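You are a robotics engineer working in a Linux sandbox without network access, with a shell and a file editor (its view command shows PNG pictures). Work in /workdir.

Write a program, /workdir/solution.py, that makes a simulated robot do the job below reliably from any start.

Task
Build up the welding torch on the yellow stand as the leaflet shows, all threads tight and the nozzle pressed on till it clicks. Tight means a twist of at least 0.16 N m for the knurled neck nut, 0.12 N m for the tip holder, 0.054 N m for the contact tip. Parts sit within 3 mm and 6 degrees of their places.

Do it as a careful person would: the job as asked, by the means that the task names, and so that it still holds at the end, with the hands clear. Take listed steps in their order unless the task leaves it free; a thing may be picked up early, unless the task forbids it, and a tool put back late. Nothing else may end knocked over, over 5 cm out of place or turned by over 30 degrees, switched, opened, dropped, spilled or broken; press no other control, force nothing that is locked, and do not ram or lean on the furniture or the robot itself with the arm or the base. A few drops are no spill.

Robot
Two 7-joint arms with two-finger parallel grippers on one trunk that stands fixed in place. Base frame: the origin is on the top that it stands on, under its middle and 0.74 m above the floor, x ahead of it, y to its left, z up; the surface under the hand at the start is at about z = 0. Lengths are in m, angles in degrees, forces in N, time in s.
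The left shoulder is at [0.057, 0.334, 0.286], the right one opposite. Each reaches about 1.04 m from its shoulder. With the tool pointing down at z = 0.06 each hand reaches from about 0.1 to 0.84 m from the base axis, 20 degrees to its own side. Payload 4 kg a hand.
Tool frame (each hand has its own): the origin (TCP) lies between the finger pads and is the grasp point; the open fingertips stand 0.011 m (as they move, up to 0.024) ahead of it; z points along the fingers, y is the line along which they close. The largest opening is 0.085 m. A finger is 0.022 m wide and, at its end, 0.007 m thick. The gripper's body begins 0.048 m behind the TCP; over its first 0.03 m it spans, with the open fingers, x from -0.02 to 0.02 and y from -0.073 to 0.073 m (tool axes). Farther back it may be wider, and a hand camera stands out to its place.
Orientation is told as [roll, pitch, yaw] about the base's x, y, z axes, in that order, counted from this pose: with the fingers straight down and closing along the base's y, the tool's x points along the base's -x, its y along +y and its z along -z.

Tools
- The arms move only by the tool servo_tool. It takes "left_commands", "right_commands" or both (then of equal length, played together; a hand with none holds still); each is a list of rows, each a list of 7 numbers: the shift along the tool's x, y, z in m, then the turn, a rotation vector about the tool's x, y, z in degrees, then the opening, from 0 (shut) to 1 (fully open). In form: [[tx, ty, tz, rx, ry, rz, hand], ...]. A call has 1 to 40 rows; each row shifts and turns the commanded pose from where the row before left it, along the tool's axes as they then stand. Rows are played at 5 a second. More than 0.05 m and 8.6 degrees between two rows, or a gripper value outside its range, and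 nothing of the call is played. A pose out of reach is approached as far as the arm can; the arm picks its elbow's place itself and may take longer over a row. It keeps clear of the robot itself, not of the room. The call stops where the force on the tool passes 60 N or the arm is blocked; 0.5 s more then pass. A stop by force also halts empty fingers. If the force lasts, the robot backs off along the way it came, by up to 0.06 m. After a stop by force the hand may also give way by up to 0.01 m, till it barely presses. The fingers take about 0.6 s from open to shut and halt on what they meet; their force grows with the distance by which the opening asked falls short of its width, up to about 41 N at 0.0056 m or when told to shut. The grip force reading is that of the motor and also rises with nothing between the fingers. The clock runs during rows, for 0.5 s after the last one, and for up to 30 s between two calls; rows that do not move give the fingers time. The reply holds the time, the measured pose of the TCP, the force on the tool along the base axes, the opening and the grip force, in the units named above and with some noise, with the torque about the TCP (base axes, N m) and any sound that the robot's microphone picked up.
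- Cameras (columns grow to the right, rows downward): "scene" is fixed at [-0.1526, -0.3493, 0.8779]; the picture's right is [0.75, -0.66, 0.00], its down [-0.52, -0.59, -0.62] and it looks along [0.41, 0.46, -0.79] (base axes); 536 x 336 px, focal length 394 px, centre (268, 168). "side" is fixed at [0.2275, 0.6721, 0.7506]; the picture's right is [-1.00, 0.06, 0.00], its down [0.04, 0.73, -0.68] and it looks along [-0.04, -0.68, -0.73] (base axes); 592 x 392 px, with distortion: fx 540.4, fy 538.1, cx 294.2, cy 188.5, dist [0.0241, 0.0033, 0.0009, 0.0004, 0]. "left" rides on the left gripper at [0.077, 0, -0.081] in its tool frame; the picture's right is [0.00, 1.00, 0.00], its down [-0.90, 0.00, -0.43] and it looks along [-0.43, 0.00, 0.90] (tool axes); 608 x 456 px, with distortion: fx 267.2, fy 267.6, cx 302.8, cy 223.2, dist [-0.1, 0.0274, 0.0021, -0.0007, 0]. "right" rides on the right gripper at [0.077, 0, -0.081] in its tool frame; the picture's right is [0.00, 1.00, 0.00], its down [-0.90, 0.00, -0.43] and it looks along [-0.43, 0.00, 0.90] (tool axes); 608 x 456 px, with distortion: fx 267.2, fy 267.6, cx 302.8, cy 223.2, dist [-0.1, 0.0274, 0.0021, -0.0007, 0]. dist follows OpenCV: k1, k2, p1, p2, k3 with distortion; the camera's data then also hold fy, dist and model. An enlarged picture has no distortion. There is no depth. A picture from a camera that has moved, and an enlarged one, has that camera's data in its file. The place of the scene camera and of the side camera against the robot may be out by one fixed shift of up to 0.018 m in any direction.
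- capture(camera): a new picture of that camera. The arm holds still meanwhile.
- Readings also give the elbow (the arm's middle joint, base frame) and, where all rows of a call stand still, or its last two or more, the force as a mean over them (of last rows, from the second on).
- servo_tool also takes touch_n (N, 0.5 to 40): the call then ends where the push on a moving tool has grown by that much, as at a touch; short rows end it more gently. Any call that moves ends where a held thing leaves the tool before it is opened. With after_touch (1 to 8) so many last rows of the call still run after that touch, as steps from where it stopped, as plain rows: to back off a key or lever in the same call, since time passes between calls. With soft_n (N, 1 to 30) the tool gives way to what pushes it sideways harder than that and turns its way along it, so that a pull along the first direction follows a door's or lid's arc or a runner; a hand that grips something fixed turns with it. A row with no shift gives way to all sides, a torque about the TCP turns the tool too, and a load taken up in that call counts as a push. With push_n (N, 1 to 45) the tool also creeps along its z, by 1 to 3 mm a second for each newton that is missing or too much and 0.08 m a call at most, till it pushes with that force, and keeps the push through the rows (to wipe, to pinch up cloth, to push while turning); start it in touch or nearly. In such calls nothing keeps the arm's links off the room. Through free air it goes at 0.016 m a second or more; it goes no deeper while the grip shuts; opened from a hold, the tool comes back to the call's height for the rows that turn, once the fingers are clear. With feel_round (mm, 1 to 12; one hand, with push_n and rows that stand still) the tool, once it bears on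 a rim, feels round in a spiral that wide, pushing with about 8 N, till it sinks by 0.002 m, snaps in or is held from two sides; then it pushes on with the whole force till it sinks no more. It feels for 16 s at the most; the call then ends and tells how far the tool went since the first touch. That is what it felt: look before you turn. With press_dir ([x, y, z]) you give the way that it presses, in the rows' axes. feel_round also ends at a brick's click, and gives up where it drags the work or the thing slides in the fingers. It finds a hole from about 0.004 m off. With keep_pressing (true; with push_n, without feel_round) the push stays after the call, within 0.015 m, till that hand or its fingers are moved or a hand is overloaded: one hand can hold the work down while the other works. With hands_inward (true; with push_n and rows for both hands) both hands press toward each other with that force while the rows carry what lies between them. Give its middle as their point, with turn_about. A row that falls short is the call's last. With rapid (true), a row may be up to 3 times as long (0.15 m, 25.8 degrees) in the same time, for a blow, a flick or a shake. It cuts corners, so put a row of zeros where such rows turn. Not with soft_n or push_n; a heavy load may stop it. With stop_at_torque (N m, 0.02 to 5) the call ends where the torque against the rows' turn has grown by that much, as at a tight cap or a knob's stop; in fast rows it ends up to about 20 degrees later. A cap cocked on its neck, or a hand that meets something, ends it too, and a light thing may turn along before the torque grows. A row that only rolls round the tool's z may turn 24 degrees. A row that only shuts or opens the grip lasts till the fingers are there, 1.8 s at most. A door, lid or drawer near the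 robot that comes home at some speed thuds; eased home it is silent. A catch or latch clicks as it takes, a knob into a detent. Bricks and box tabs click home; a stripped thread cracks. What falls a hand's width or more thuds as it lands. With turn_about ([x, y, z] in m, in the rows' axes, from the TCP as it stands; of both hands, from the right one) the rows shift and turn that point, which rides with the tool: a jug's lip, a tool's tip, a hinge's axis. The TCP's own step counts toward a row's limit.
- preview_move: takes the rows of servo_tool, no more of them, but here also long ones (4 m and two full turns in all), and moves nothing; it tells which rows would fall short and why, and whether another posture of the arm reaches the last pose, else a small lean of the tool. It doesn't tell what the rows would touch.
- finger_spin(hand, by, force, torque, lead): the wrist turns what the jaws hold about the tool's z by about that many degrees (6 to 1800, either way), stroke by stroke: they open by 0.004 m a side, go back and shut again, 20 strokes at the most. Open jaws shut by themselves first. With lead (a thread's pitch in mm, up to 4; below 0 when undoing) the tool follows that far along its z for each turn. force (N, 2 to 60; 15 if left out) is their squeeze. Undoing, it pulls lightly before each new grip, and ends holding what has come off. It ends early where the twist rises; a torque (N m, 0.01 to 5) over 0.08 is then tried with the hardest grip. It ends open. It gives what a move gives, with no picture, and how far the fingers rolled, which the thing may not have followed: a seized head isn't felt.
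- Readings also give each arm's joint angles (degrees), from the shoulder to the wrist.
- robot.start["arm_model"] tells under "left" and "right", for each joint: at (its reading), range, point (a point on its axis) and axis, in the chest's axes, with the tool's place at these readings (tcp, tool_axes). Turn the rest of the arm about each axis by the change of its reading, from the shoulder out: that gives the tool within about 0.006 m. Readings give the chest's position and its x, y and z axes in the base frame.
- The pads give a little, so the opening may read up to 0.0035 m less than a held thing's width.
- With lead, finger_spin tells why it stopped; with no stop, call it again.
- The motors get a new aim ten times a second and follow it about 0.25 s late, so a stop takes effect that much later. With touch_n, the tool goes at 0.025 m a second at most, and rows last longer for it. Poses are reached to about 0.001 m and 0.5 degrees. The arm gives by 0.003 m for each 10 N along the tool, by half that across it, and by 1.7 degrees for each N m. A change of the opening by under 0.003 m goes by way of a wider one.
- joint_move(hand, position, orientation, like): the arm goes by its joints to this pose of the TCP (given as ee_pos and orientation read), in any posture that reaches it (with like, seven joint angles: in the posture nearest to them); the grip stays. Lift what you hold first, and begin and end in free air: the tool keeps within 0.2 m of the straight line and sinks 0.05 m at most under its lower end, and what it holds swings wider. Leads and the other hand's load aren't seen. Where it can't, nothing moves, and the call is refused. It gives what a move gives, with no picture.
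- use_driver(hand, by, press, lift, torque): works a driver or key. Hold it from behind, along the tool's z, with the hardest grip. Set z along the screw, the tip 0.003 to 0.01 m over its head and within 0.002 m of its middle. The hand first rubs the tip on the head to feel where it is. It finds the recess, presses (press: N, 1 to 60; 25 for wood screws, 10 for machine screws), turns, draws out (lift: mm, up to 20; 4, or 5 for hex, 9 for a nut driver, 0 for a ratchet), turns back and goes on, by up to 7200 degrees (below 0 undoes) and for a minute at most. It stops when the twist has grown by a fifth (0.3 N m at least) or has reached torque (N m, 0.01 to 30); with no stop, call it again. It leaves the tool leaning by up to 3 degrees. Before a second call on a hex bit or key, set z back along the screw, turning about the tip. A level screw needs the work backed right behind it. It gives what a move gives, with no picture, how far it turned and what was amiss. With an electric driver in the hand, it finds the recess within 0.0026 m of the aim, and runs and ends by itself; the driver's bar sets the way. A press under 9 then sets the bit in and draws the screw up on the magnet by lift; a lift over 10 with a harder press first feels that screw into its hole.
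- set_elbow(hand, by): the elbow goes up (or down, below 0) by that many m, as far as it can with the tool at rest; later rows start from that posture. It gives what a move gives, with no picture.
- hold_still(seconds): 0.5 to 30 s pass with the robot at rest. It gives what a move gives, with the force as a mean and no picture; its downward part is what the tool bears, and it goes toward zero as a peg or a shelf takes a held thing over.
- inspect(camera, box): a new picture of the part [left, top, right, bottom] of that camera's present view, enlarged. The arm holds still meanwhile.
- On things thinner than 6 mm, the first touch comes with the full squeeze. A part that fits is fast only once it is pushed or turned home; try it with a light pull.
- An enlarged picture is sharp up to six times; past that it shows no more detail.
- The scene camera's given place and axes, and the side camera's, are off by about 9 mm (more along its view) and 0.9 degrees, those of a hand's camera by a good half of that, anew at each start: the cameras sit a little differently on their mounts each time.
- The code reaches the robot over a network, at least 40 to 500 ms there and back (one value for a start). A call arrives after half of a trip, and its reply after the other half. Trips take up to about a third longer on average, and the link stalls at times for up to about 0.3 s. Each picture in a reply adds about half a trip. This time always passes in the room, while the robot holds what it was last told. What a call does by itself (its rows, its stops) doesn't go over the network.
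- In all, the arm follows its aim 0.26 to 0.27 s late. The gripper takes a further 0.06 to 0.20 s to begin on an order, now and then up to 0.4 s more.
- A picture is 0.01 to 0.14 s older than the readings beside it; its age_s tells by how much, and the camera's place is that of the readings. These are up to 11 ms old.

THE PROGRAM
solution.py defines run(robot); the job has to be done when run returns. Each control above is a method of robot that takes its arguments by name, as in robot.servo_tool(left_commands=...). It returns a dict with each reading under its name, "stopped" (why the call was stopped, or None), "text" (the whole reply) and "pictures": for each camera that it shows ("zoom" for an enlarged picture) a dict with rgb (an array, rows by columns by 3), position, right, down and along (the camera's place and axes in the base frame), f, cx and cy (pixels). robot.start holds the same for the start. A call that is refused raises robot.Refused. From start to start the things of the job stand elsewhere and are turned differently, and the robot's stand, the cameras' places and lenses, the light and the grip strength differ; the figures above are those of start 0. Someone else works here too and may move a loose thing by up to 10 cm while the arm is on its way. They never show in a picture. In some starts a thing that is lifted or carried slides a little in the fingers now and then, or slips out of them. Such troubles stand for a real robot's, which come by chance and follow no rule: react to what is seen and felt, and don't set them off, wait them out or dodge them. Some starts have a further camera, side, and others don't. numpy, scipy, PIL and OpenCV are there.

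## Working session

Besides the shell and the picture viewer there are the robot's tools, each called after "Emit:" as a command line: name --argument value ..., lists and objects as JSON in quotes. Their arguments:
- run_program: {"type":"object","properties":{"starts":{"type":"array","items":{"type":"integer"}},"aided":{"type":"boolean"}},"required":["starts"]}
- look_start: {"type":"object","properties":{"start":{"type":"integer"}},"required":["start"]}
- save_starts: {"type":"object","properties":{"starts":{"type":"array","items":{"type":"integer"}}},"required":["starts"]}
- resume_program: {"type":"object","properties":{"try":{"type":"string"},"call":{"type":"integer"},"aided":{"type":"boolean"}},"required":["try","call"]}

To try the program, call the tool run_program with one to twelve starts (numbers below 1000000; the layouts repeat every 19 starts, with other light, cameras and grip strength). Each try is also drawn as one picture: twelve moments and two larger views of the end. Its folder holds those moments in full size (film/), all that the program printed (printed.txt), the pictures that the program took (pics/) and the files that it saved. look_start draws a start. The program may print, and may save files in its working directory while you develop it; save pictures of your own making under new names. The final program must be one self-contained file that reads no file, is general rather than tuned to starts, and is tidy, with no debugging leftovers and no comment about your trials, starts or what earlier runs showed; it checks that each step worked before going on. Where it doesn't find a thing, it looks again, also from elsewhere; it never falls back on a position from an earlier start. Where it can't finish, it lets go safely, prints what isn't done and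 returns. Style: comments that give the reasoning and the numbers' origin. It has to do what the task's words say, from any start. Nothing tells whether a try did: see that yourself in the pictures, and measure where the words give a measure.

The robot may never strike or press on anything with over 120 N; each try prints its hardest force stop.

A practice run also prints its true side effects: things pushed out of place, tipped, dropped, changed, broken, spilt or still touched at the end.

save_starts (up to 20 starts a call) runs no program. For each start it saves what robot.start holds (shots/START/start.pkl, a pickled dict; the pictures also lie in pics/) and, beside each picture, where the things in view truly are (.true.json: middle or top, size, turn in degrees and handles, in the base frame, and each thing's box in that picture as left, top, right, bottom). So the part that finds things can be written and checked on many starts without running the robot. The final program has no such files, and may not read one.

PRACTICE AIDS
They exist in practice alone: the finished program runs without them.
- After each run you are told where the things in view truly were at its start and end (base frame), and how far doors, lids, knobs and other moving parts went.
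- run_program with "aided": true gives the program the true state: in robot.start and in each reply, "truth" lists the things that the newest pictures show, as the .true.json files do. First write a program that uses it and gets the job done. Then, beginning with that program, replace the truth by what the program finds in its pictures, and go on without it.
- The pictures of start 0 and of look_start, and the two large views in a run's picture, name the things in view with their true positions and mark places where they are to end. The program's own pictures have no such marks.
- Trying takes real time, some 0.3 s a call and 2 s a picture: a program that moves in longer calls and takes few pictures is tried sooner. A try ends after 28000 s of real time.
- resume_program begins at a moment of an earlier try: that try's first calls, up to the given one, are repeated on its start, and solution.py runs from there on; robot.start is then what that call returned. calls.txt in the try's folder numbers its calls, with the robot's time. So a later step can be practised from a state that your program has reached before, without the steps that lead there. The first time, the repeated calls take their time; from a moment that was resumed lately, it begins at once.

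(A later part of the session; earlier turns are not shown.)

```bash
cd /workdir/dev; cat src/00_head* src/10_geom* src/20_things*
```

```text
"""Builds up the welding torch on the yellow stand.

The leaflet's order is: neck, knurled nut, insulator, tip holder, gas diffuser, contact tip,
nozzle. Every thing is found by its colour and measured by laying the edges of its model on
enlarged pictures; the hand cameras are first calibrated on the stand. Arm, grip and path are
chosen with a model of the robot and of all that stands round it. Each part is measured again
in the fingers, set on by touch, screwed or pressed home, and checked in a picture.

Lengths are in m, and in mm where they describe a shape; angles are in degrees.
"""

import heapq
import itertools
import math
from dataclasses import dataclass
from functools import cache, cached_property
from typing import NamedTuple

import cv2
import numpy as np
from numpy.linalg import norm
from scipy.optimize import least_squares
from scipy.spatial import ConvexHull
from scipy.spatial.transform import Rotation


class Trouble(Exception):
    """Something did not go as it should; the message says what."""




# ---------------------------------------------------------------- geometry

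MM = 0.001
UP = np.array([0.0, 0.0, 1.0])
FINGERS_DOWN = np.diag([-1.0, 1.0, -1.0])   # tool axes at orientation [0, 0, 0]


def unit(v):
    return v / np.maximum(norm(v, axis=-1, keepdims=True), 1e-12)


def turn(axis, degrees):
    """Rotation matrix about "x", "y" or "z"."""
    return rotation([math.radians(degrees) * (axis == name) for name in "xyz"])


def rotation(rotvec):
    return cv2.Rodrigues(np.asarray(rotvec, float))[0]


def rotvec(matrix):
    return Rotation.from_matrix(matrix).as_rotvec()


def slope(v):
    """The angle between a direction and the z axis."""
    return math.degrees(math.atan2(math.hypot(v[0], v[1]), v[2]))


def heading(v):
    return math.degrees(math.atan2(v[1], v[0]))


def wrap(degrees, period=360):
    return (degrees + period / 2) % period - period / 2


class Pose:
    """A place p and axes R; called on points, it takes them to the outer frame."""

    def __init__(self, p=(0, 0, 0), R=np.eye(3)):
        self.p, self.R = np.array(p, float), np.array(R, float)

    def __call__(self, points):
        return np.asarray(points) @ self.R.T + self.p

    def __matmul__(self, other):
        return Pose(self(other.p), self.R @ other.R)

    @property
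    def axis(self):
        return self.R[:, 2]

    def inv(self):
        return Pose(-self.p @ self.R, self.R.T)

    def moved(self, shift):
        return Pose(self.p + shift, self.R)

    def turned(self, axis, degrees):
        """Turned about an axis of its own."""
        return Pose(self.p, self.R @ turn(axis, degrees))

    def upright(self, height):
        """Set straight, at that height."""
        return Pose((*self.p[:2], height)).turned("z", heading(self.R[:, 0]))

    def nudged(self, step):
        """Shifted by step[:3] (mm) and turned by step[3:] (degrees), in its own axes."""
        return self @ Pose(step[:3] * MM, rotation(np.radians(step[3:])))

    def toward(self, other, share):
        """That share of the straight way to the other pose."""
        way = self.inv() @ other
        return self @ Pose(way.p * share, rotation(rotvec(way.R) * share))


def ring(radius, z, sides=36):
    a = np.arange(sides) * 2 * np.pi / sides
    return np.c_[radius * np.sin(a), radius * np.cos(a), np.full(sides, z)]


def lathe(*profile, sides=36):
    """Corners of a turned body, from (radius, height) pairs."""
    return np.vstack([ring(r, z, sides) for r, z in profile])


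def oblong(half_x, half_y, z):
    return np.array([[half_x, half_y, z], [-half_x, half_y, z],
                     [-half_x, -half_y, z], [half_x, -half_y, z]], float)


def slab(half_x, half_y, bottom, top, bevel=0):
    return np.vstack([oblong(half_x, half_y, bottom), oblong(half_x, half_y, top - bevel),
                      oblong(half_x - bevel, half_y - bevel, top)])


def prism(half_x, *outline):
    """Corners of a body with this (y, z) outline, drawn out along x."""
    return np.array([(x, y, z) for y, z in outline for x in (-half_x, half_x)], float)


def lattice(span, step, first=(1, 0, 0), second=(0, 1, 0)):
    """Offsets that cover a disc in the plane of two directions."""
    n = int(span / step)
    a, b = np.mgrid[-n:n + 1, -n:n + 1].reshape(2, -1) * step
    near = np.hypot(a, b) <= span
    return np.outer(a[near], first) + np.outer(b[near], second)


class Shape:
    """A union of convex bodies (corners in mm), and the rims of holes in their flat ends.

    One description serves for outlines, for edge fitting and for clearances. Between the two
    heights of chrome it mirrors its surroundings, and shows no outline.
    """

    def __init__(self, bodies, rims=(), spacing=1.0, chrome=(0, 0)):
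        self.bodies = [np.asarray(b, float) * MM for b in bodies]
        self.corners = np.vstack(self.bodies)
        self.low, self.high = self.corners.min(axis=0), self.corners.max(axis=0)
        self.box = np.array(list(itertools.product(*zip(self.low, self.high))))
        self.middle = (self.low + self.high) / 2
        self.radius = norm(self.corners - self.middle, axis=1).max()
        self.planes, edges = [], []
        for body in self.bodies:
            hull = ConvexHull(body)
            self.planes.append(np.unique(hull.equations.round(7), axis=0))
            normals = hull.equations[:, :3]
            for face, neighbours in enumerate(hull.neighbors):
                for corner, other in enumerate(neighbours):
                    if other > face and normals[face] @ normals[other] < 0.9999:
                        a, b = body[np.delete(hull.simplices[face], corner)]
                        edges.append((a, b - a, normals[face], normals[other]))
        for rim in rims:
            rim = rim * MM
            face = UP if rim[0, 2] > 0 else -UP
            edges += [(a, b - a, face, face) for a, b in zip(rim, np.roll(rim, 1, axis=0))]
        # Points along the edges, each with its edge's direction and the two faces' normals.
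        counts = [max(1, round(norm(edge[1]) / (spacing * MM))) for edge in edges]
        starts, spans, self.first, self.second = np.repeat(edges, counts, axis=0).swapaxes(0, 1)
        shares = np.concatenate([(np.arange(n) + 0.5) / n for n in counts])
        self.points, self.tangents = starts + spans * shares[:, None], unit(spans)
        bend = np.sum(self.first * self.second, axis=1)
        self.sharp = (bend < np.cos(np.radians(31))) | (bend > 0.9999)   # creases and rims
        self.matt = (self.points[:, 2] <= chrome[0] * MM) | (self.points[:, 2] >= chrome[1] * MM)
        # A thinned set of them is enough to feel for clearance.
        cells = np.unique(np.round(self.points / (4 * MM)), axis=0, return_index=True)[1]
        self.probes = np.vstack([self.corners, self.points[cells]])

    def hides(self, points, eye):
        """Which of the points the shape hides from the eye (all in its own frame)."""
        hidden = np.zeros(len(points), bool)
        rays = eye - points
        for planes in self.planes:
            # 0.05 mm of slack keeps a body from hiding its own surface.
            height = points @ planes[:, :3].T + planes[:, 3] + 0.05 * MM
            rate = rays @ planes[:, :3].T + 1e-15
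            cut = -height / rate
            enter = np.where(rate < 0, cut, 0).max(axis=1)
            leave = np.where(rate > 0, cut, 1).min(axis=1)
            hidden |= np.maximum(enter, 0) < np.minimum(leave, 1)
        return hidden

    def edges(self, eye):
        """Points and tangents of the outline and the creases that show from the eye."""
        rays = eye - self.points
        first = np.sum(rays * self.first, axis=1) > 0
        second = np.sum(rays * self.second, axis=1) > 0
        chosen = np.flatnonzero(((first != second) | (self.sharp & first)) & self.matt)
        chosen = chosen[~self.hides(self.points[chosen], eye)]
        return self.points[chosen], self.tangents[chosen]

    def distance(self, points):
        """Distance of points from the shape; never too large, and negative inside."""
        return np.min([(points @ p[:, :3].T + p[:, 3]).max(axis=-1) for p in self.planes], axis=0)


class Solid:
    """A shape at a place."""

    def __init__(self, shape, pose=Pose()):
        self.shape, self.pose, self.back = shape, pose, pose.inv()
        box = pose(shape.box)
        self.low, self.high = box.min(axis=0), box.max(axis=0)

    def distance(self, points):
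        return self.shape.distance(self.back(points))

    def gap(self, other, enough):
        """The gap between two solids, where it is less than enough."""
        if max((self.low - other.high).max(), (other.low - self.high).max()) > enough:
            return enough
        for a, b in ((self, other), (other, self)):
            points = (b.back @ a.pose)(a.shape.probes)
            near = np.all((points > b.shape.low - enough) & (points < b.shape.high + enough), axis=1)
            if near.any():
                enough = min(enough, b.shape.distance(points[near]).min())
        return enough


# ---------------------------------------------------------------- the things on the bench
# Their sizes were measured by fitting these models to enlarged pictures.

def colour(brightness=(0, 9), greenness=(-9, 9), warmth=(-9, 9)):
    """Bounds on log brightness, log(green^2 / (red blue)) and log(red / blue)."""
    return np.array([brightness, greenness, warmth], float).T


GREEN = colour((3.6, 5.4), (0.14, 0.42), (-0.3, 0.4))
YELLOW = colour((3.9, 9), (0.55, 9), (0.9, 9))
BRASS = colour((3.3, 9), (0.38, 9), (0.55, 9))
COPPER = colour((3.2, 9), (-0.35, 0.45), (0.6, 9))
RED = colour((3.2, 9), (-9, -0.4), (0.45, 9))
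WHITE = colour((4.9, 9), (-0.12, 0.13), (-0.2, 0.45))
BLACK = colour((0, 4.3), (-0.2, 0.13), (-0.3, 0.3))


def standing(period=1, step=1):
    """Upright poses, at the turns that look different."""
    return [Pose().turned("z", yaw) for yaw in range(0, period, step)]


def tipped(shape, tilt, period=360):
    """Poses that rest on the ground at this tilt, with the middle over the origin."""
    R = turn("y", tilt)
    rest = Pose([-(R @ shape.middle)[0], 0, -(shape.corners @ R[2]).min()], R)
    return [yaw @ rest for yaw in standing(period, 10 if shape.radius < 0.03 else 5)]


@dataclass(eq=False)
class Thing:
    name: str
    shape: Shape
    colour: np.ndarray
    rests: list                 # the poses in which it is most likely to stand
    grain: float                # the step of the search for it
    pose: Pose = None           # where it is, if that is known
    keyed: bool = False         # it is round but for a small plug, which fits at two turns only

    @property
    def solid(self):
        return Solid(self.shape, self.pose)

    @property
    def middle(self):
        return self.pose(self.shape.middle)


class Band(NamedTuple):
    """A stretch of a part's length that the pads may hold, and its thickness there."""

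    low: float
    high: float
    width: float


@dataclass(eq=False, kw_only=True)
class Part(Thing):
    """A part of the torch. Its heights on the torch are those of its foot over the bench."""

    tilts: tuple                # the other tilts at which it can come to rest
    band: Band                  # a round stretch, by which it is carried
    rim: float                  # the height at which it meets the first narrow fit
    rest: float                 # the height at which it stays on by itself
    seat: float                 # the height at which it is home
    slack: float                # how far short of its rest it may be let go
    pitch: float = 0.0          # of its thread
    torque: float = 0.0         # what the task calls tight
    flats: Band = None          # a hexagon by which it is turned, with flats across its x axis
    snaps: bool = False
    wound: float = 0.0          # how far it has been turned since it was set on
    grain: float = 1.2 * MM

    @property
    def waist(self):
        return UP * (self.band.low + self.band.high) / 2

    @property
    def thread(self):
        """The turn that takes it from where it rests to its seat."""
        return (self.rest - self.seat) / self.pitch * 360

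    @cached_property
    def falls(self):
        return [tipped(self.shape, tilt, 360 if tilt < 180 else 60 if self.flats else 1)
                for tilt in self.tilts]


WALL_SHAPE = Shape([slab(1500, 100, 0, 1500) + (0, 100, 0)], spacing=1000)


def make_stand():
    """Plate, block, black body, threaded socket, side pipe and bolts."""
    def level(body, x, z):
        return body[:, [0, 2, 1]] + (x, 0, z)

    bodies = [slab(60, 45, 0, 9.6), slab(30, 26, 9.6, 45.3),
              lathe((19, 45.3), (19, 77.5), (15.5, 80.6)),
              lathe((11.7, 80.6), (11.7, 96.2), (11.3, 97)),
              level(lathe((8.6, 26), (8.6, 51.5)), 0, 27)]
    bodies += [lathe((5.8, 9.6), (5.8, 13.5), sides=6) + at for at in oblong(48, 33, 0)]
    bodies += [level(lathe((4.6, -26), (4.6, -29.5), sides=6), x, 17) for x in (-21, 21)]
    return Thing("stand", Shape(bodies, [oblong(6.6, 4.6, 97)], 2), YELLOW, standing(360, 6), 4 * MM)


def make_block():
    """The nylon block in which the neck waits."""
    return Thing("nylon block", Shape([slab(60, 30, 0, 24)], spacing=2), WHITE,
                 standing(180, 6), 4 * MM)


def make_leaflet():
    """A sloping board on a flat foot; its y axis points away from the reader."""
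    bodies = [prism(210, (-92, 0), (-92, 2.5), (59, 265), (62, 263)),
              prism(210, (-92, 0), (-92, 2.5), (96, 2.5), (96, 0))]
    return Thing("leaflet", Shape(bodies, spacing=8), WHITE, standing(360, 5), 10 * MM)


def make_parts():
    """The parts, in the leaflet's order."""
    neck = Shape([slab(6.35, 4.35, -14, 0, bevel=0.9) * (1, 1, -1), lathe((11, 14), (11, 18)), lathe((8.5, 18), (8.5, 89)),
                  lathe((5.5, 89), (5.5, 102)), lathe((3.9, 102), (3.9, 109), (3, 110))],
                 chrome=(18.1, 88.9))
    nut = Shape([lathe((18.7, 0), (18.7, 14)), lathe((16.6, 14), (16.6, 18.3), (15.8, 19))],
                [ring(9.7, 19), ring(12.3, 0)])
    insulator = Shape([lathe((13.5, 0), (13.5, 2.5)), lathe((10.5, 2.5), (10.5, 13.2), (9.8, 14))],
                      [ring(6.5, 14), ring(6.5, 0)])
    holder = Shape([lathe((9.2, 0), (9.2, 11.7), sides=6), lathe((6, 11.7), (6, 27.3), (5.3, 28))],
                   [ring(3.4, 28), ring(4.4, 0)])
    diffuser = Shape([lathe((9.5, 0), (9.5, 13.3), (8.9, 14))], [ring(6.9, 14), ring(6.9, 0)])
    tip = Shape([lathe((2.4, 0), (2.9, 0.5), (2.9, 6)), lathe((5, 6), (5, 25), (3.25, 31.4), (2.6, 32))],
                [ring(0.7, 32, sides=12)])
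    nozzle = Shape([lathe((13.3, 0), (13.3, 45), (10.2, 67))], [ring(8.1, 67), ring(10.8, 0)])
    return [
        Part("torch neck", neck, BRASS, standing(), tilts=(92,), band=Band(0.022, 0.087, 0.017),
             rim=0.097, rest=0.083, seat=0.083, slack=0.007, keyed=True, grain=2 * MM),
        Part("knurled neck nut", nut, BLACK, standing(), tilts=(90, 180), band=Band(0.002, 0.014, 0.037),
             rim=0.158, rest=0.0925, seat=0.088, slack=0.0025, pitch=0.0015, torque=0.16),
        Part("insulator", insulator, RED, standing(), tilts=(106, 180), band=Band(0.004, 0.013, 0.021),
             rim=0.193, rest=0.172, seat=0.172, slack=0.007),
        Part("tip holder", holder, BRASS, standing(60, 15), tilts=(97, 180), band=Band(0.014, 0.027, 0.012),
             rim=0.193, rest=0.191, seat=0.186, slack=0.001, pitch=0.00125, torque=0.12,
             flats=Band(0.002, 0.012, 0.017)),
        Part("gas diffuser", diffuser, WHITE, standing(), tilts=(90,), band=Band(0.002, 0.013, 0.019),
             rim=0.214, rest=0.198, seat=0.198, slack=0.007),
        Part("contact tip", tip, COPPER, standing(), tilts=(90,), band=Band(0.008, 0.025, 0.010),
             rim=0.214, rest=0.212, seat=0.208, slack=0.001, pitch=0.001, torque=0.054),
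        Part("gas nozzle", nozzle, COPPER, standing(), tilts=(90, 180), band=Band(0.004, 0.045, 0.026),
             rim=0.212, rest=0.186, seat=0.175, slack=0.004, snaps=True, grain=2 * MM),
    ]
```

```bash
cd /workdir/dev; cat src/30_view* src/40_body* src/50_arm*
```

```text
# ---------------------------------------------------------------- pictures

CLEAR_EDGE = 0.05   # relative change a pixel; the bench's mottling and the grain stay near 0.01
DIRECTIONS = 8      # edge directions that the coarse search tells apart


class Camera:
    """A camera; mount is its true pose in the axes that the robot tells for it."""

    def __init__(self, robot, name):
        self.robot, self.name, self.mount, self.calibrated = robot, name, Pose(), False
        self.first = View(robot.start["pictures"][name], self)

    def told(self):
        """Its present pose, as the robot tells it."""
        picture = self.robot.start["pictures"][self.name]
        axes = np.column_stack([picture["right"], picture["down"], picture["along"]])
        return Pose(picture["position"], Rotation.from_matrix(axes).as_matrix())

    def window(self, point, span):
        """The box that shows span to all sides of the point, or None if that is out of view."""
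        pose, size = self.told() @ self.mount, self.first.size
        centre = self.first.pixels(point, pose)
        if not self.first.inside(centre, 8):
            return None
        # An enlargement is sharp up to six times.
        share = 2 * span * self.first.focal[1] / size[1] / max((point - pose.p) @ pose.axis - span / 2, MM)
        half = size / 2 * np.clip(share, 1 / 6, 1)
        centre = np.clip(centre, half, size - half)
        return [round(v) for v in (*(centre - half), *(centre + half))]

    def outlook(self, solid, screens):
        """The share of the solid's edges, beyond a quarter, that it would see, over the distance."""
        eye, middle = self.told().p, solid.pose(solid.shape.middle)
        if not self.window(middle, 0):
            return 0
        share = unscreened(solid.pose(solid.shape.edges(solid.back(eye))[0]), eye, screens).mean()
        return (share - 0.25) / norm(eye - middle)

    def capture(self):
        return View(self.robot.capture(camera=self.name)["pictures"][self.name], self)

    def zoom(self, box):
        return View(self.robot.inspect(camera=self.name, box=box)["pictures"]["zoom"], self)


class View:
    """A picture, its camera, and the solids (screens) that may hide things in it."""

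    def __init__(self, picture, camera):
        self.rgb, self.camera, self.screens = picture["rgb"], camera, []
        self.size, self.told = np.array(self.rgb.shape[1::-1]), camera.told()
        self.focal = np.array([picture["f"], picture.get("fy", picture["f"])], float)
        self.centre = np.array([picture["cx"], picture["cy"]]) - 0.5   # from corners to indices
        self.dist = np.array(picture.get("dist", np.zeros(5)), float)
        smooth = cv2.GaussianBlur(np.float32(self.rgb), (0, 0), 0.8)
        red, green, blue = cv2.split(np.log(smooth + 8))   # 8 keeps the grain in the dark small
        self.colours = cv2.merge([(red + green) / 2, 2 * green - red - blue, red - blue])
        # For edges a change of hue counts three times, since shade and gleam have little of it.
        grey = smooth.mean(axis=2)
        self.vivid = 3 * smooth - 2 * grey[..., None]
        self.level = np.sqrt(3) * (cv2.blur(grey, (15, 15)) + 20)

    @property
    def pose(self):
        return self.told @ self.camera.mount

    def pixels(self, points, pose=None):
        """Where points of the base frame show; those out of the lens's field land far off."""
        local = (pose or self.pose).inv()(points)
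        xy = local[..., :2] / np.maximum(local[..., 2:], 1e-3)
        if self.dist.any():
            k1, k2, p1, p2, k3 = self.dist
            x, y = np.moveaxis(np.clip(xy, -2, 2), -1, 0)
            r2 = np.minimum(x * x + y * y, 3)
            skew = np.stack([2 * p1 * x * y + p2 * (r2 + 2 * x * x),
                             2 * p2 * x * y + p1 * (r2 + 2 * y * y)], axis=-1)
            xy = xy * (1 + k1 * r2 + k2 * r2 ** 2 + k3 * r2 ** 3)[..., None] + skew
        return xy * self.focal + self.centre

    def on_level(self, pixels, z):
        """Where the rays of these pixels meet the level z."""
        xy = (np.reshape(pixels, (-1, 1, 2)) - self.centre) / self.focal
        xy = cv2.undistortPoints(xy, np.eye(3), self.dist)[:, 0]
        rays = np.c_[xy, np.ones(len(xy))] @ self.pose.R.T
        return self.pose.p + rays * (z - self.pose.p[2]) / np.minimum(rays[:, 2:], -1e-3)

    def inside(self, pixels, border):
        return np.all((pixels >= border) & (pixels < self.size - 1 - border), axis=-1)

    def shows(self, points):
        """Which of the points are in the picture and behind no screen."""
        return self.inside(self.pixels(points), 4) & unscreened(points, self.pose.p, self.screens)

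    def scale(self, point):
        """Pixels to the metre at this point."""
        return self.focal[0] / max((point - self.pose.p) @ self.pose.axis, 0.01)

    def coloured(self, bounds):
        return cv2.inRange(self.colours, *bounds) > 0

    def outline(self, solids):
        """The mask of the pixels that the solids cover."""
        mask = np.zeros(self.rgb.shape[:2], np.uint8)
        for solid in solids:
            for body in solid.shape.bodies:
                corners = solid.pose(body)
                corners = corners[(corners - self.pose.p) @ self.pose.axis > 0.01]
                if len(corners):
                    corners = np.int32(np.clip(self.pixels(corners), -5000, 5000) * 8)
                    cv2.fillConvexPoly(mask, cv2.convexHull(corners), 1, shift=3)
        return mask > 0

    def patches(self, mask, shape):
        """The places of the patches in the mask that could be the shape, with their misfit in size."""
        count, _, stats, centres = cv2.connectedComponentsWithStats(np.uint8(mask))
        if count < 2:
            return []
        spots = self.on_level(centres[1:], shape.middle[2])
        areas = stats[1:, cv2.CC_STAT_AREA] / np.array([self.scale(s) for s in spots]) ** 2
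        # Seen whole, a thing covers about the square of its radius; much of it may be hidden.
        excess = np.log(areas / shape.radius ** 2)
        return [(abs(more - 0.5), spot) for more, spot in zip(excess, spots) if -3.5 < more < 1.8]

    def edge_maps(self, shrink, bounds):
        """For each direction, how clearly such an edge runs near each pixel of a smaller copy.

        Edges that border on the given colour count three times as much as others.
        """
        vivid, level, tint = (cv2.resize(image, None, fx=shrink, fy=shrink, interpolation=cv2.INTER_AREA)
                              for image in (self.vivid, self.level, np.float32(self.coloured(bounds))))
        weight = np.clip(cv2.dilate(3 * tint, np.ones((3, 3))), 1 / 3, 1)
        dx, dy = (cv2.Sobel(vivid, -1, *order) / (8 * level[..., None]) for order in ((1, 0), (0, 1)))
        whole = np.sum(dx * dx + dy * dy, axis=2) + 1e-9
        maps = []
        for a in np.arange(DIRECTIONS) * np.pi / DIRECTIONS:
            across = np.sum((dx * np.cos(a) + dy * np.sin(a)) ** 2, axis=2)
            clear = np.tanh(np.sqrt(across) / CLEAR_EDGE) ** 2 * (across / whole) ** 3
            maps.append(np.float32(clear * weight))
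        return maps


def unscreened(points, eye, screens):
    shown = np.ones(len(points), bool)
    for screen in screens:
        shown &= ~screen.shape.hides(screen.back(points), screen.back(eye))
    return shown


def sample(image, pixels):
    u, v = np.moveaxis(np.float32(pixels), -1, 0)
    return cv2.remap(image, u, v, cv2.INTER_LINEAR, borderMode=cv2.BORDER_REPLICATE)


class Edges:
    """The edges that a shape should show in a view, and the search for them in the picture."""

    def __init__(self, view, shape, pose, screened=True):
        points, tangents = shape.edges(pose.inv()(view.pose.p))
        keep = view.shows(pose(points)) if screened else np.ones(len(points), bool)
        self.view, self.points, self.share = view, points[keep], keep.mean()
        self.at = view.pixels(pose(self.points))
        along = unit(view.pixels(pose(self.points + tangents[keep] * 0.1 * MM)) - self.at)
        self.normals = along[:, ::-1] * [1, -1]

    def match(self, reach):
        """Finds for each point the likeliest true edge within reach (pixels), and its merit."""
        offsets = np.arange(-reach - 0.5, reach + 0.75, 0.5)
        step = self.normals[:, None]
        at = self.at[:, None] + offsets[:, None] * step
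        change = sample(self.view.vivid, at + step) - sample(self.view.vivid, at - step)
        strength = norm(change, axis=-1) / (2 * sample(self.view.level, at))
        before, here, after = strength[:, :-2], strength[:, 1:-1], strength[:, 2:]
        offsets = offsets[1:-1]
        merit = np.tanh(2 * here / CLEAR_EDGE) ** 2 * ((here >= before) & (here > after))
        best = np.arange(len(at)), (merit * np.exp(-(offsets / reach) ** 2)).argmax(axis=1)
        bulge = np.maximum(2 * here[best] - before[best] - after[best], 1e-6)
        peak = offsets[best[1]] + np.clip(0.25 * (after[best] - before[best]) / bulge, -0.25, 0.25)
        self.found, self.merit = self.at + peak[:, None] * self.normals, merit[best]
        self.reach = reach

    def misses(self, pose):
        """How far (pixels) each point lies from its true edge, with the shape so placed."""
        return np.sum((self.view.pixels(pose(self.points)) - self.found) * self.normals, axis=1)


def sweep(views, thing, poses, offsets):
    """Tries each pose at each offset; gives the poses at their best offsets, best first."""
    centre, scores = offsets.mean(axis=0), np.zeros((len(poses), len(offsets)))
    for view in views:
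        shrink = min(1, 1 / (thing.grain * view.scale(poses[0](thing.shape.middle) + centre)))
        maps = view.edge_maps(shrink, thing.colour)
        for pose, score in zip(poses, scores):
            edges = Edges(view, thing.shape, pose.moved(centre), screened=False)
            some = slice(None, None, max(1, len(edges.points) // 80))
            ways = np.round(np.arctan2(*edges.normals[some].T[::-1]) / np.pi * DIRECTIONS) % DIRECTIONS
            at = view.pixels(pose(edges.points[some])[:, None] + offsets)
            inside, at = view.inside(at, 0), (at + 0.5) * shrink - 0.5
            score += sum((sample(maps[int(way)], at[ways == way]) * inside[ways == way]).sum(axis=0)
                         for way in np.unique(ways)) / len(ways)
    return [poses[k].moved(offsets[scores[k].argmax()]) for k in np.argsort(-scores.max(axis=1))]


# How far a fit may be expected to shift (mm) and turn a thing along and about x, y and z.
ON_THE_GROUND = (10, 10, 0, 0, 0, 20)
SEEMINGLY = (10, 10, 10, 1, 1, 20)      # takes up the error of a camera not yet calibrated
MOUNT_PLAY = (4, 4, 4, 0.6, 0.6, 0.6)   # as the robot's description gives it


@dataclass
class Fit:
    pose: Pose
    seen: list              # the edges, as they were found in each view
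    support: float = 0.0    # the share of the edges in view that the pictures bear out
    share: float = 0.0      # the share of the edges that are in view
    tint: float = 0.0       # the share of its area in view that has the right colour

    @property
    def form(self):
        return self.support * min(1, self.share / 0.3)

    @property
    def merit(self):
        return self.form * min(1, self.tint / 0.12) + 0.08 * self.tint


def fit(views, thing, pose, play=ON_THE_GROUND, axes=np.eye(3)):
    """Lays the thing's edges on those of the pictures, searching ever more narrowly.

    The thing moves about its middle, along the given axes; a keyed one also spins on its own.
    """
    frame = Pose(pose(thing.shape.middle), axes)
    inner, state, ways = frame.inv() @ pose, np.zeros(7), np.eye(7)

    def placed(state):
        return frame.nudged(state[:6] * play) @ inner.turned("z", 10 * thing.keyed * state[6])

    def misses(state):
        # Gleam falsifies a thing's size, so a calibrated camera has no say in its distance.
        moved = placed(state)
        shift = moved(thing.shape.middle) - pose(thing.shape.middle)
        rays = [unit(frame.p - edges.view.pose.p) * edges.view.camera.calibrated for edges in seen]
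        return np.concatenate([edges.misses(moved.moved(-ray * (ray @ shift))) / edges.reach
                               for edges, ray in zip(seen, rays)])

    for width in np.geomspace(2 * thing.grain, 0.25 * MM, 6):
        seen = [edges for view in views if len((edges := Edges(view, thing.shape, pose)).points)]
        if not seen:
            return Fit(pose, seen)
        for edges in seen:
            edges.match(max(1.5, width * edges.view.scale(frame.p)))
        merit, miss = np.concatenate([edges.merit for edges in seen]), misses(state)
        slopes = np.column_stack([(misses(state + 1e-4 * d) - miss) / 1e-4 for d in ways])
        for _ in range(4):
            # Least squares in which a point counts the less, the farther it lies off.
            weighted = slopes.T * (4 * merit / (1 + (3 * miss) ** 2))
            step = np.linalg.solve(weighted @ slopes + ways, weighted @ miss + state)
            state, miss = state - step, miss - slopes @ step
        pose = placed(state)
    area = seen[0].view.outline([Solid(thing.shape, pose)])
    tint = seen[0].view.coloured(thing.colour)[area].sum() / max(area.sum(), 1)
    return Fit(pose, seen, np.mean(merit * np.exp(-miss ** 2)), max(e.share for e in seen), tint)


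def reconcile(seen, pose, play):
    """Moves a thing, and the cameras on their mounts, till the edges seen of it all agree.

    Gives the thing's pose and the median distance by which the edges still miss.
    """
    cameras = list(dict.fromkeys(edges.view.camera for edges in seen))
    plays = np.array([play] + [MOUNT_PLAY] * len(cameras))

    def placed(state):
        steps = state.reshape(-1, 6) * plays
        for camera, step in zip(cameras, steps[1:]):
            camera.mount, camera.calibrated = Pose().nudged(step), True
        return pose.nudged(steps[0])

    def misses(state):
        at = placed(state)
        return np.concatenate([e.misses(at) * e.merit / e.view.scale(at.p) for e in seen])

    # An edge is found to about 0.2 mm.
    state = least_squares(lambda state: np.r_[misses(state) / (0.2 * MM), state],
                          np.zeros(plays.size), loss="soft_l1").x
    return placed(state), np.median(np.abs(misses(state)))

# ---------------------------------------------------------------- the robot's body
# Links are those of robot.start["arm_model"]; outlines were measured in pictures of the robot.

UPPER_ARM, FOREARM, HAND = 0.4208, 0.3143, 0.3096
SHOULDERS = {"left": np.array([0.06, 0.33, 0.2858]), "right": np.array([0.06, -0.33, 0.2858])}
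SIGHT = Pose((0.077, 0, -0.081)).turned("y", -25.5).turned("z", 90)   # a hand camera, on its tool

# A posture has the elbow straight up, which leaves six angles: azimuth, shoulder, elbow,
# forearm roll, wrist and hand roll. These bounds keep clear of the joints' ends and of the
# stretched elbow and wrist, where the robot would swing its elbow aside.
LOWEST = np.array([-140, -45, 22, -140, 14, -155])
HIGHEST = np.array([140, 110, 140, 140, 111, 155])

UPPER_ARM_SHAPE = Shape([lathe((62, -50), (62, 470), sides=12)], spacing=25)
FOREARM_SHAPE = Shape([lathe((58, -45), (50, 355), sides=12)], spacing=25)
WRIST_SHAPE = Shape([lathe((39, -105), (39, -240), sides=12), lathe((39, -240), (52, -345), sides=12),
                     slab(12, 18, -126, -84) + (-44, 0, 0),      # cable box
                     slab(24, 46, -174, -143) + (56, 0, 0)],     # the arm's own sensor head
                    spacing=10)
PALM = prism(14, (-18, -49), (18, -49), (44, -87), (38, -105), (-38, -105), (-44, -87))
CAMERA_SHAPE = Shape([np.vstack([slab(19, 22, -112, -73) + (81, 0, 0), slab(2, 15, -135, -110) + (38, 0, 0)])],
                     spacing=10)
ARM_BASE_SHAPE = Shape([lathe((56, 0), (56, 240), sides=12), lathe((66, 225), (66, 340), sides=12)], spacing=15)
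POLE = Solid(Shape([lathe((52, 0), (52, 40), (40, 85), sides=12), slab(92, 30, 80, 112) + (-22, 0, 0),
                    np.vstack([ring(24, 110, 12), ring(30, 1100, 12) + (-260, 0, 0)])], spacing=15))
ARM_BASES = {name: Solid(ARM_BASE_SHAPE, Pose(at * (1, 1, 0))) for name, at in SHOULDERS.items()}
TRUNK = [POLE, *ARM_BASES.values()]


def fingertips(opening):
    """How far the fingertips stand ahead of the TCP; they swing on links of 57 mm."""
    return np.sqrt(0.0571 ** 2 - (opening / 2 - 0.0049) ** 2) - 0.0325


@cache
def gripper(opening_mm):
    """The shapes of the fingers and of their links with the palm, in the tool frame."""
    y, z = opening_mm / 2, fingertips(opening_mm * MM) / MM
    fingers = [prism(11, (y, z), (y + 7, z), (y + 7, z - 38), (y, z - 38)),
               prism(7.5, (y + 7, z - 6), (y + 13.5, z - 7), (y + 13.5, z - 38), (y + 7, z - 38))]
    links = [prism(14, (y + 2, z - 38), (y + 15, z - 38), (y + 32, z - 47), (73, -80), (70, -92), (8, -90)),
             prism(20, (y + 2, z - 60), (y + 15, z - 60), (21, -87), (8, -87))]
    fingers, links = ([body * (1, side, 1) for body in bodies for side in (1, -1)]
                      for bodies in (fingers, links))
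    return Shape(fingers, spacing=3), Shape(links + [PALM], spacing=6)


def forward(shoulder, posture):
    """The elbow's place and the tool's pose in a posture."""
    upper = Pose(shoulder).turned("z", posture[0]).turned("y", posture[1])
    fore = Pose(upper(UP * UPPER_ARM), upper.R).turned("y", posture[2])
    hand = Pose(fore(UP * FOREARM), fore.R).turned("z", posture[3]).turned("y", posture[4])
    return fore.p, Pose(hand(UP * HAND), hand.R).turned("z", posture[5] + 180)


def inverse(shoulder, tool):
    """The posture that puts the tool there (bounds aside), or None if it is too far."""
    wrist = tool(-UP * HAND) - shoulder
    bend = (wrist @ wrist - UPPER_ARM ** 2 - FOREARM ** 2) / (2 * UPPER_ARM * FOREARM)
    if abs(bend) >= 1:
        return None
    elbow = np.arccos(bend)
    raised = np.arctan2(FOREARM * np.sin(elbow), UPPER_ARM + FOREARM * bend)
    arm = [heading(wrist), slope(wrist) - np.degrees(raised), np.degrees(elbow)]
    R = (turn("z", arm[0]) @ turn("y", arm[1] + arm[2])).T @ tool.R
    return np.array(arm + [heading(R[:, 2]), slope(R[:, 2]), heading(R[2] * (1, -1, 0))])


def link(shape, start, end):
    return Solid(shape, Pose(start).turned("z", heading(end - start)).turned("y", slope(end - start)))


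def hand_shapes(opening):
    return [*gripper(round(opening / MM)), WRIST_SHAPE, CAMERA_SHAPE]


def limbs(shoulder, elbow, tool, opening):
    """The solids of an arm: fingers, links, wrist, camera, forearm and upper arm."""
    return [Solid(shape, tool) for shape in hand_shapes(opening)] + [
        link(FOREARM_SHAPE, elbow, tool(-UP * HAND)), link(UPPER_ARM_SHAPE, shoulder, elbow)]



# ---------------------------------------------------------------- the arms

WIDEST = 0.085
# Lengths of a row. A stop takes effect 0.26 s late and the arm gives 1 mm for 2 N, so a touch
# comes out about 13 N harder than asked when wary, and 4 N harder when feeling.
BRISK, WARY, FEELING = 0.035, 0.005, 0.0015
ROW_TURN = 8.4
DRAWN_IN = [-10, 85, 0, 85]     # from shoulder to wrist: the hand is 0.5 m high, near its base


class HandCamera(Camera):
    """Its place follows from the tool's; that in its pictures differs from it by up to 2 mm."""

    def __init__(self, robot, arm):
        self.arm = arm
        super().__init__(robot, arm.name)

    def told(self):
        return self.arm.tool @ SIGHT


class Arm:
    """An arm's readings and moves; load is the solid that it holds, in the tool frame."""

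    def __init__(self, robot, name):
        self.robot, self.name, self.shoulder = robot, name, SHOULDERS[name]
        self.side = 1 if name == "right" else -1
        # The lookout has its camera high over the bench; it waits there or farther aside.
        self.lookout = self.aside = np.r_[8 * self.side, DRAWN_IN, 0]
        self.opening, self.load = WIDEST, None
        self.read(robot.start)
        self.camera = HandCamera(robot, self)

    def read(self, reply):
        def own(key):
            return np.array(reply[f"{self.name}_{key}"])

        turned = Rotation.from_euler("xyz", own("orientation"), degrees=True).as_matrix()
        self.tool = Pose(own("ee_pos"), turned @ FINGERS_DOWN)
        self.elbow, self.width, self.heard = own("elbow"), float(own("width")), reply.get("heard") or ""
        self.force, self.torque = own("wrist_force"), own("torque")
        return reply["stopped"]

    @property
    def solids(self):
        return limbs(self.shoulder, self.elbow, self.tool, self.width)

    def holds(self, band):
        return abs(self.width - band.width) < 3.5 * MM   # so much the pads may give

    def twist(self, point):
        """The torque on the tool about the vertical through that point."""
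        return (self.torque + np.cross(self.tool.p - point, self.force))[2]

    def is_at(self, pose, distance=0.005, degrees=3):
        way = self.tool.inv() @ pose
        return norm(way.p) < distance and norm(rotvec(way.R)) < np.radians(degrees)

    def follow(self, poses, step=BRISK, opening=None, **stops):
        """Sets the fingers if asked, then goes through the poses; tells if a stop ended that.

        The rows count from the measured pose, so each move mends the error of the one before.
        """
        ways = [] if opening is None else [Pose()]
        self.opening = self.opening if opening is None else opening
        for a, b in itertools.pairwise([self.tool, *poses]):
            count = int(max(norm(b.p - a.p) / step, np.degrees(norm(rotvec(a.R.T @ b.R))) / ROW_TURN))
            stations = [a.toward(b, share) for share in np.linspace(0, 1, count + 2)]
            ways += [c.inv() @ d for c, d in itertools.pairwise(stations)]
        ways.append(Pose())   # lets the arm settle
        rows = [np.r_[way.p, np.degrees(rotvec(way.R)), self.opening / WIDEST] for way in ways]
        for some in np.array_split(rows, math.ceil(len(rows) / 40)):
            stopped = self.read(self.robot.servo_tool(**{f"{self.name}_commands": some.tolist()}, **stops))
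            if self.load and self.width < 3 * MM:
                self.load = None
                raise Trouble("it slipped out of the fingers")
            if self.load and "thud" in self.heard:
                raise Trouble("something else was heard to fall")
            if stopped and not stops:
                raise Trouble(f"the {self.name} arm was stopped: {stopped}")
            if stopped:
                return True
        return False

    def go(self, poses, step=BRISK, opening=None, **stops):
        """Like follow, but the tool has to get there."""
        if self.follow(poses, step, opening, **stops):
            raise Trouble(f"the {self.name} hand touched something on its way")
        # Half a degree of error at the start of a long way puts its end some millimetres off.
        if not self.is_at(poses[-1]) and self.is_at(poses[-1], 0.03, 15):
            self.follow(poses[-1:], WARY, touch_n=4)
        if not self.is_at(poses[-1]):
            raise Trouble(f"the {self.name} hand fell short of its aim")

    def set_fingers(self, opening):
        self.follow([], opening=opening)

    def rise(self, height):
        """Straight up, slowly while the fingers are among things."""
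        self.follow([self.tool.moved(UP * height * share ** 2) for share in np.linspace(0.15, 1, 7)])

    def mind_elbow(self):
        """Raises the elbow again where it has drifted aside, since all plans have it up."""
        posture = inverse(self.shoulder, self.tool)
        if posture is not None and norm(self.elbow - forward(self.shoulder, posture)[0]) > 0.15:
            self.read(self.robot.set_elbow(hand=self.name, by=0.3))

    def is_in(self, posture):
        return self.is_at(forward(self.shoulder, posture)[1])

    def assume(self, posture):
        """Goes to a posture in free air by the joints, which ends any winding of the arm."""
        tool = forward(self.shoulder, posture)[1]
        joints = np.insert(posture * [self.side, 1, 1, -self.side, 1, -self.side], 2, 0)
        orientation = Rotation.from_matrix(tool.R @ FINGERS_DOWN).as_euler("xyz", degrees=True)
        for _ in range(3):
            try:
                self.read(self.robot.joint_move(hand=self.name, position=tool.p.tolist(),
                                                orientation=orientation.tolist(), like=joints.tolist()))
            except self.robot.Refused:
                self.read(self.robot.set_elbow(hand=self.name, by=0.3))
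            if self.is_at(tool):
                return
        raise Trouble(f"the {self.name} arm cannot be drawn in")
```

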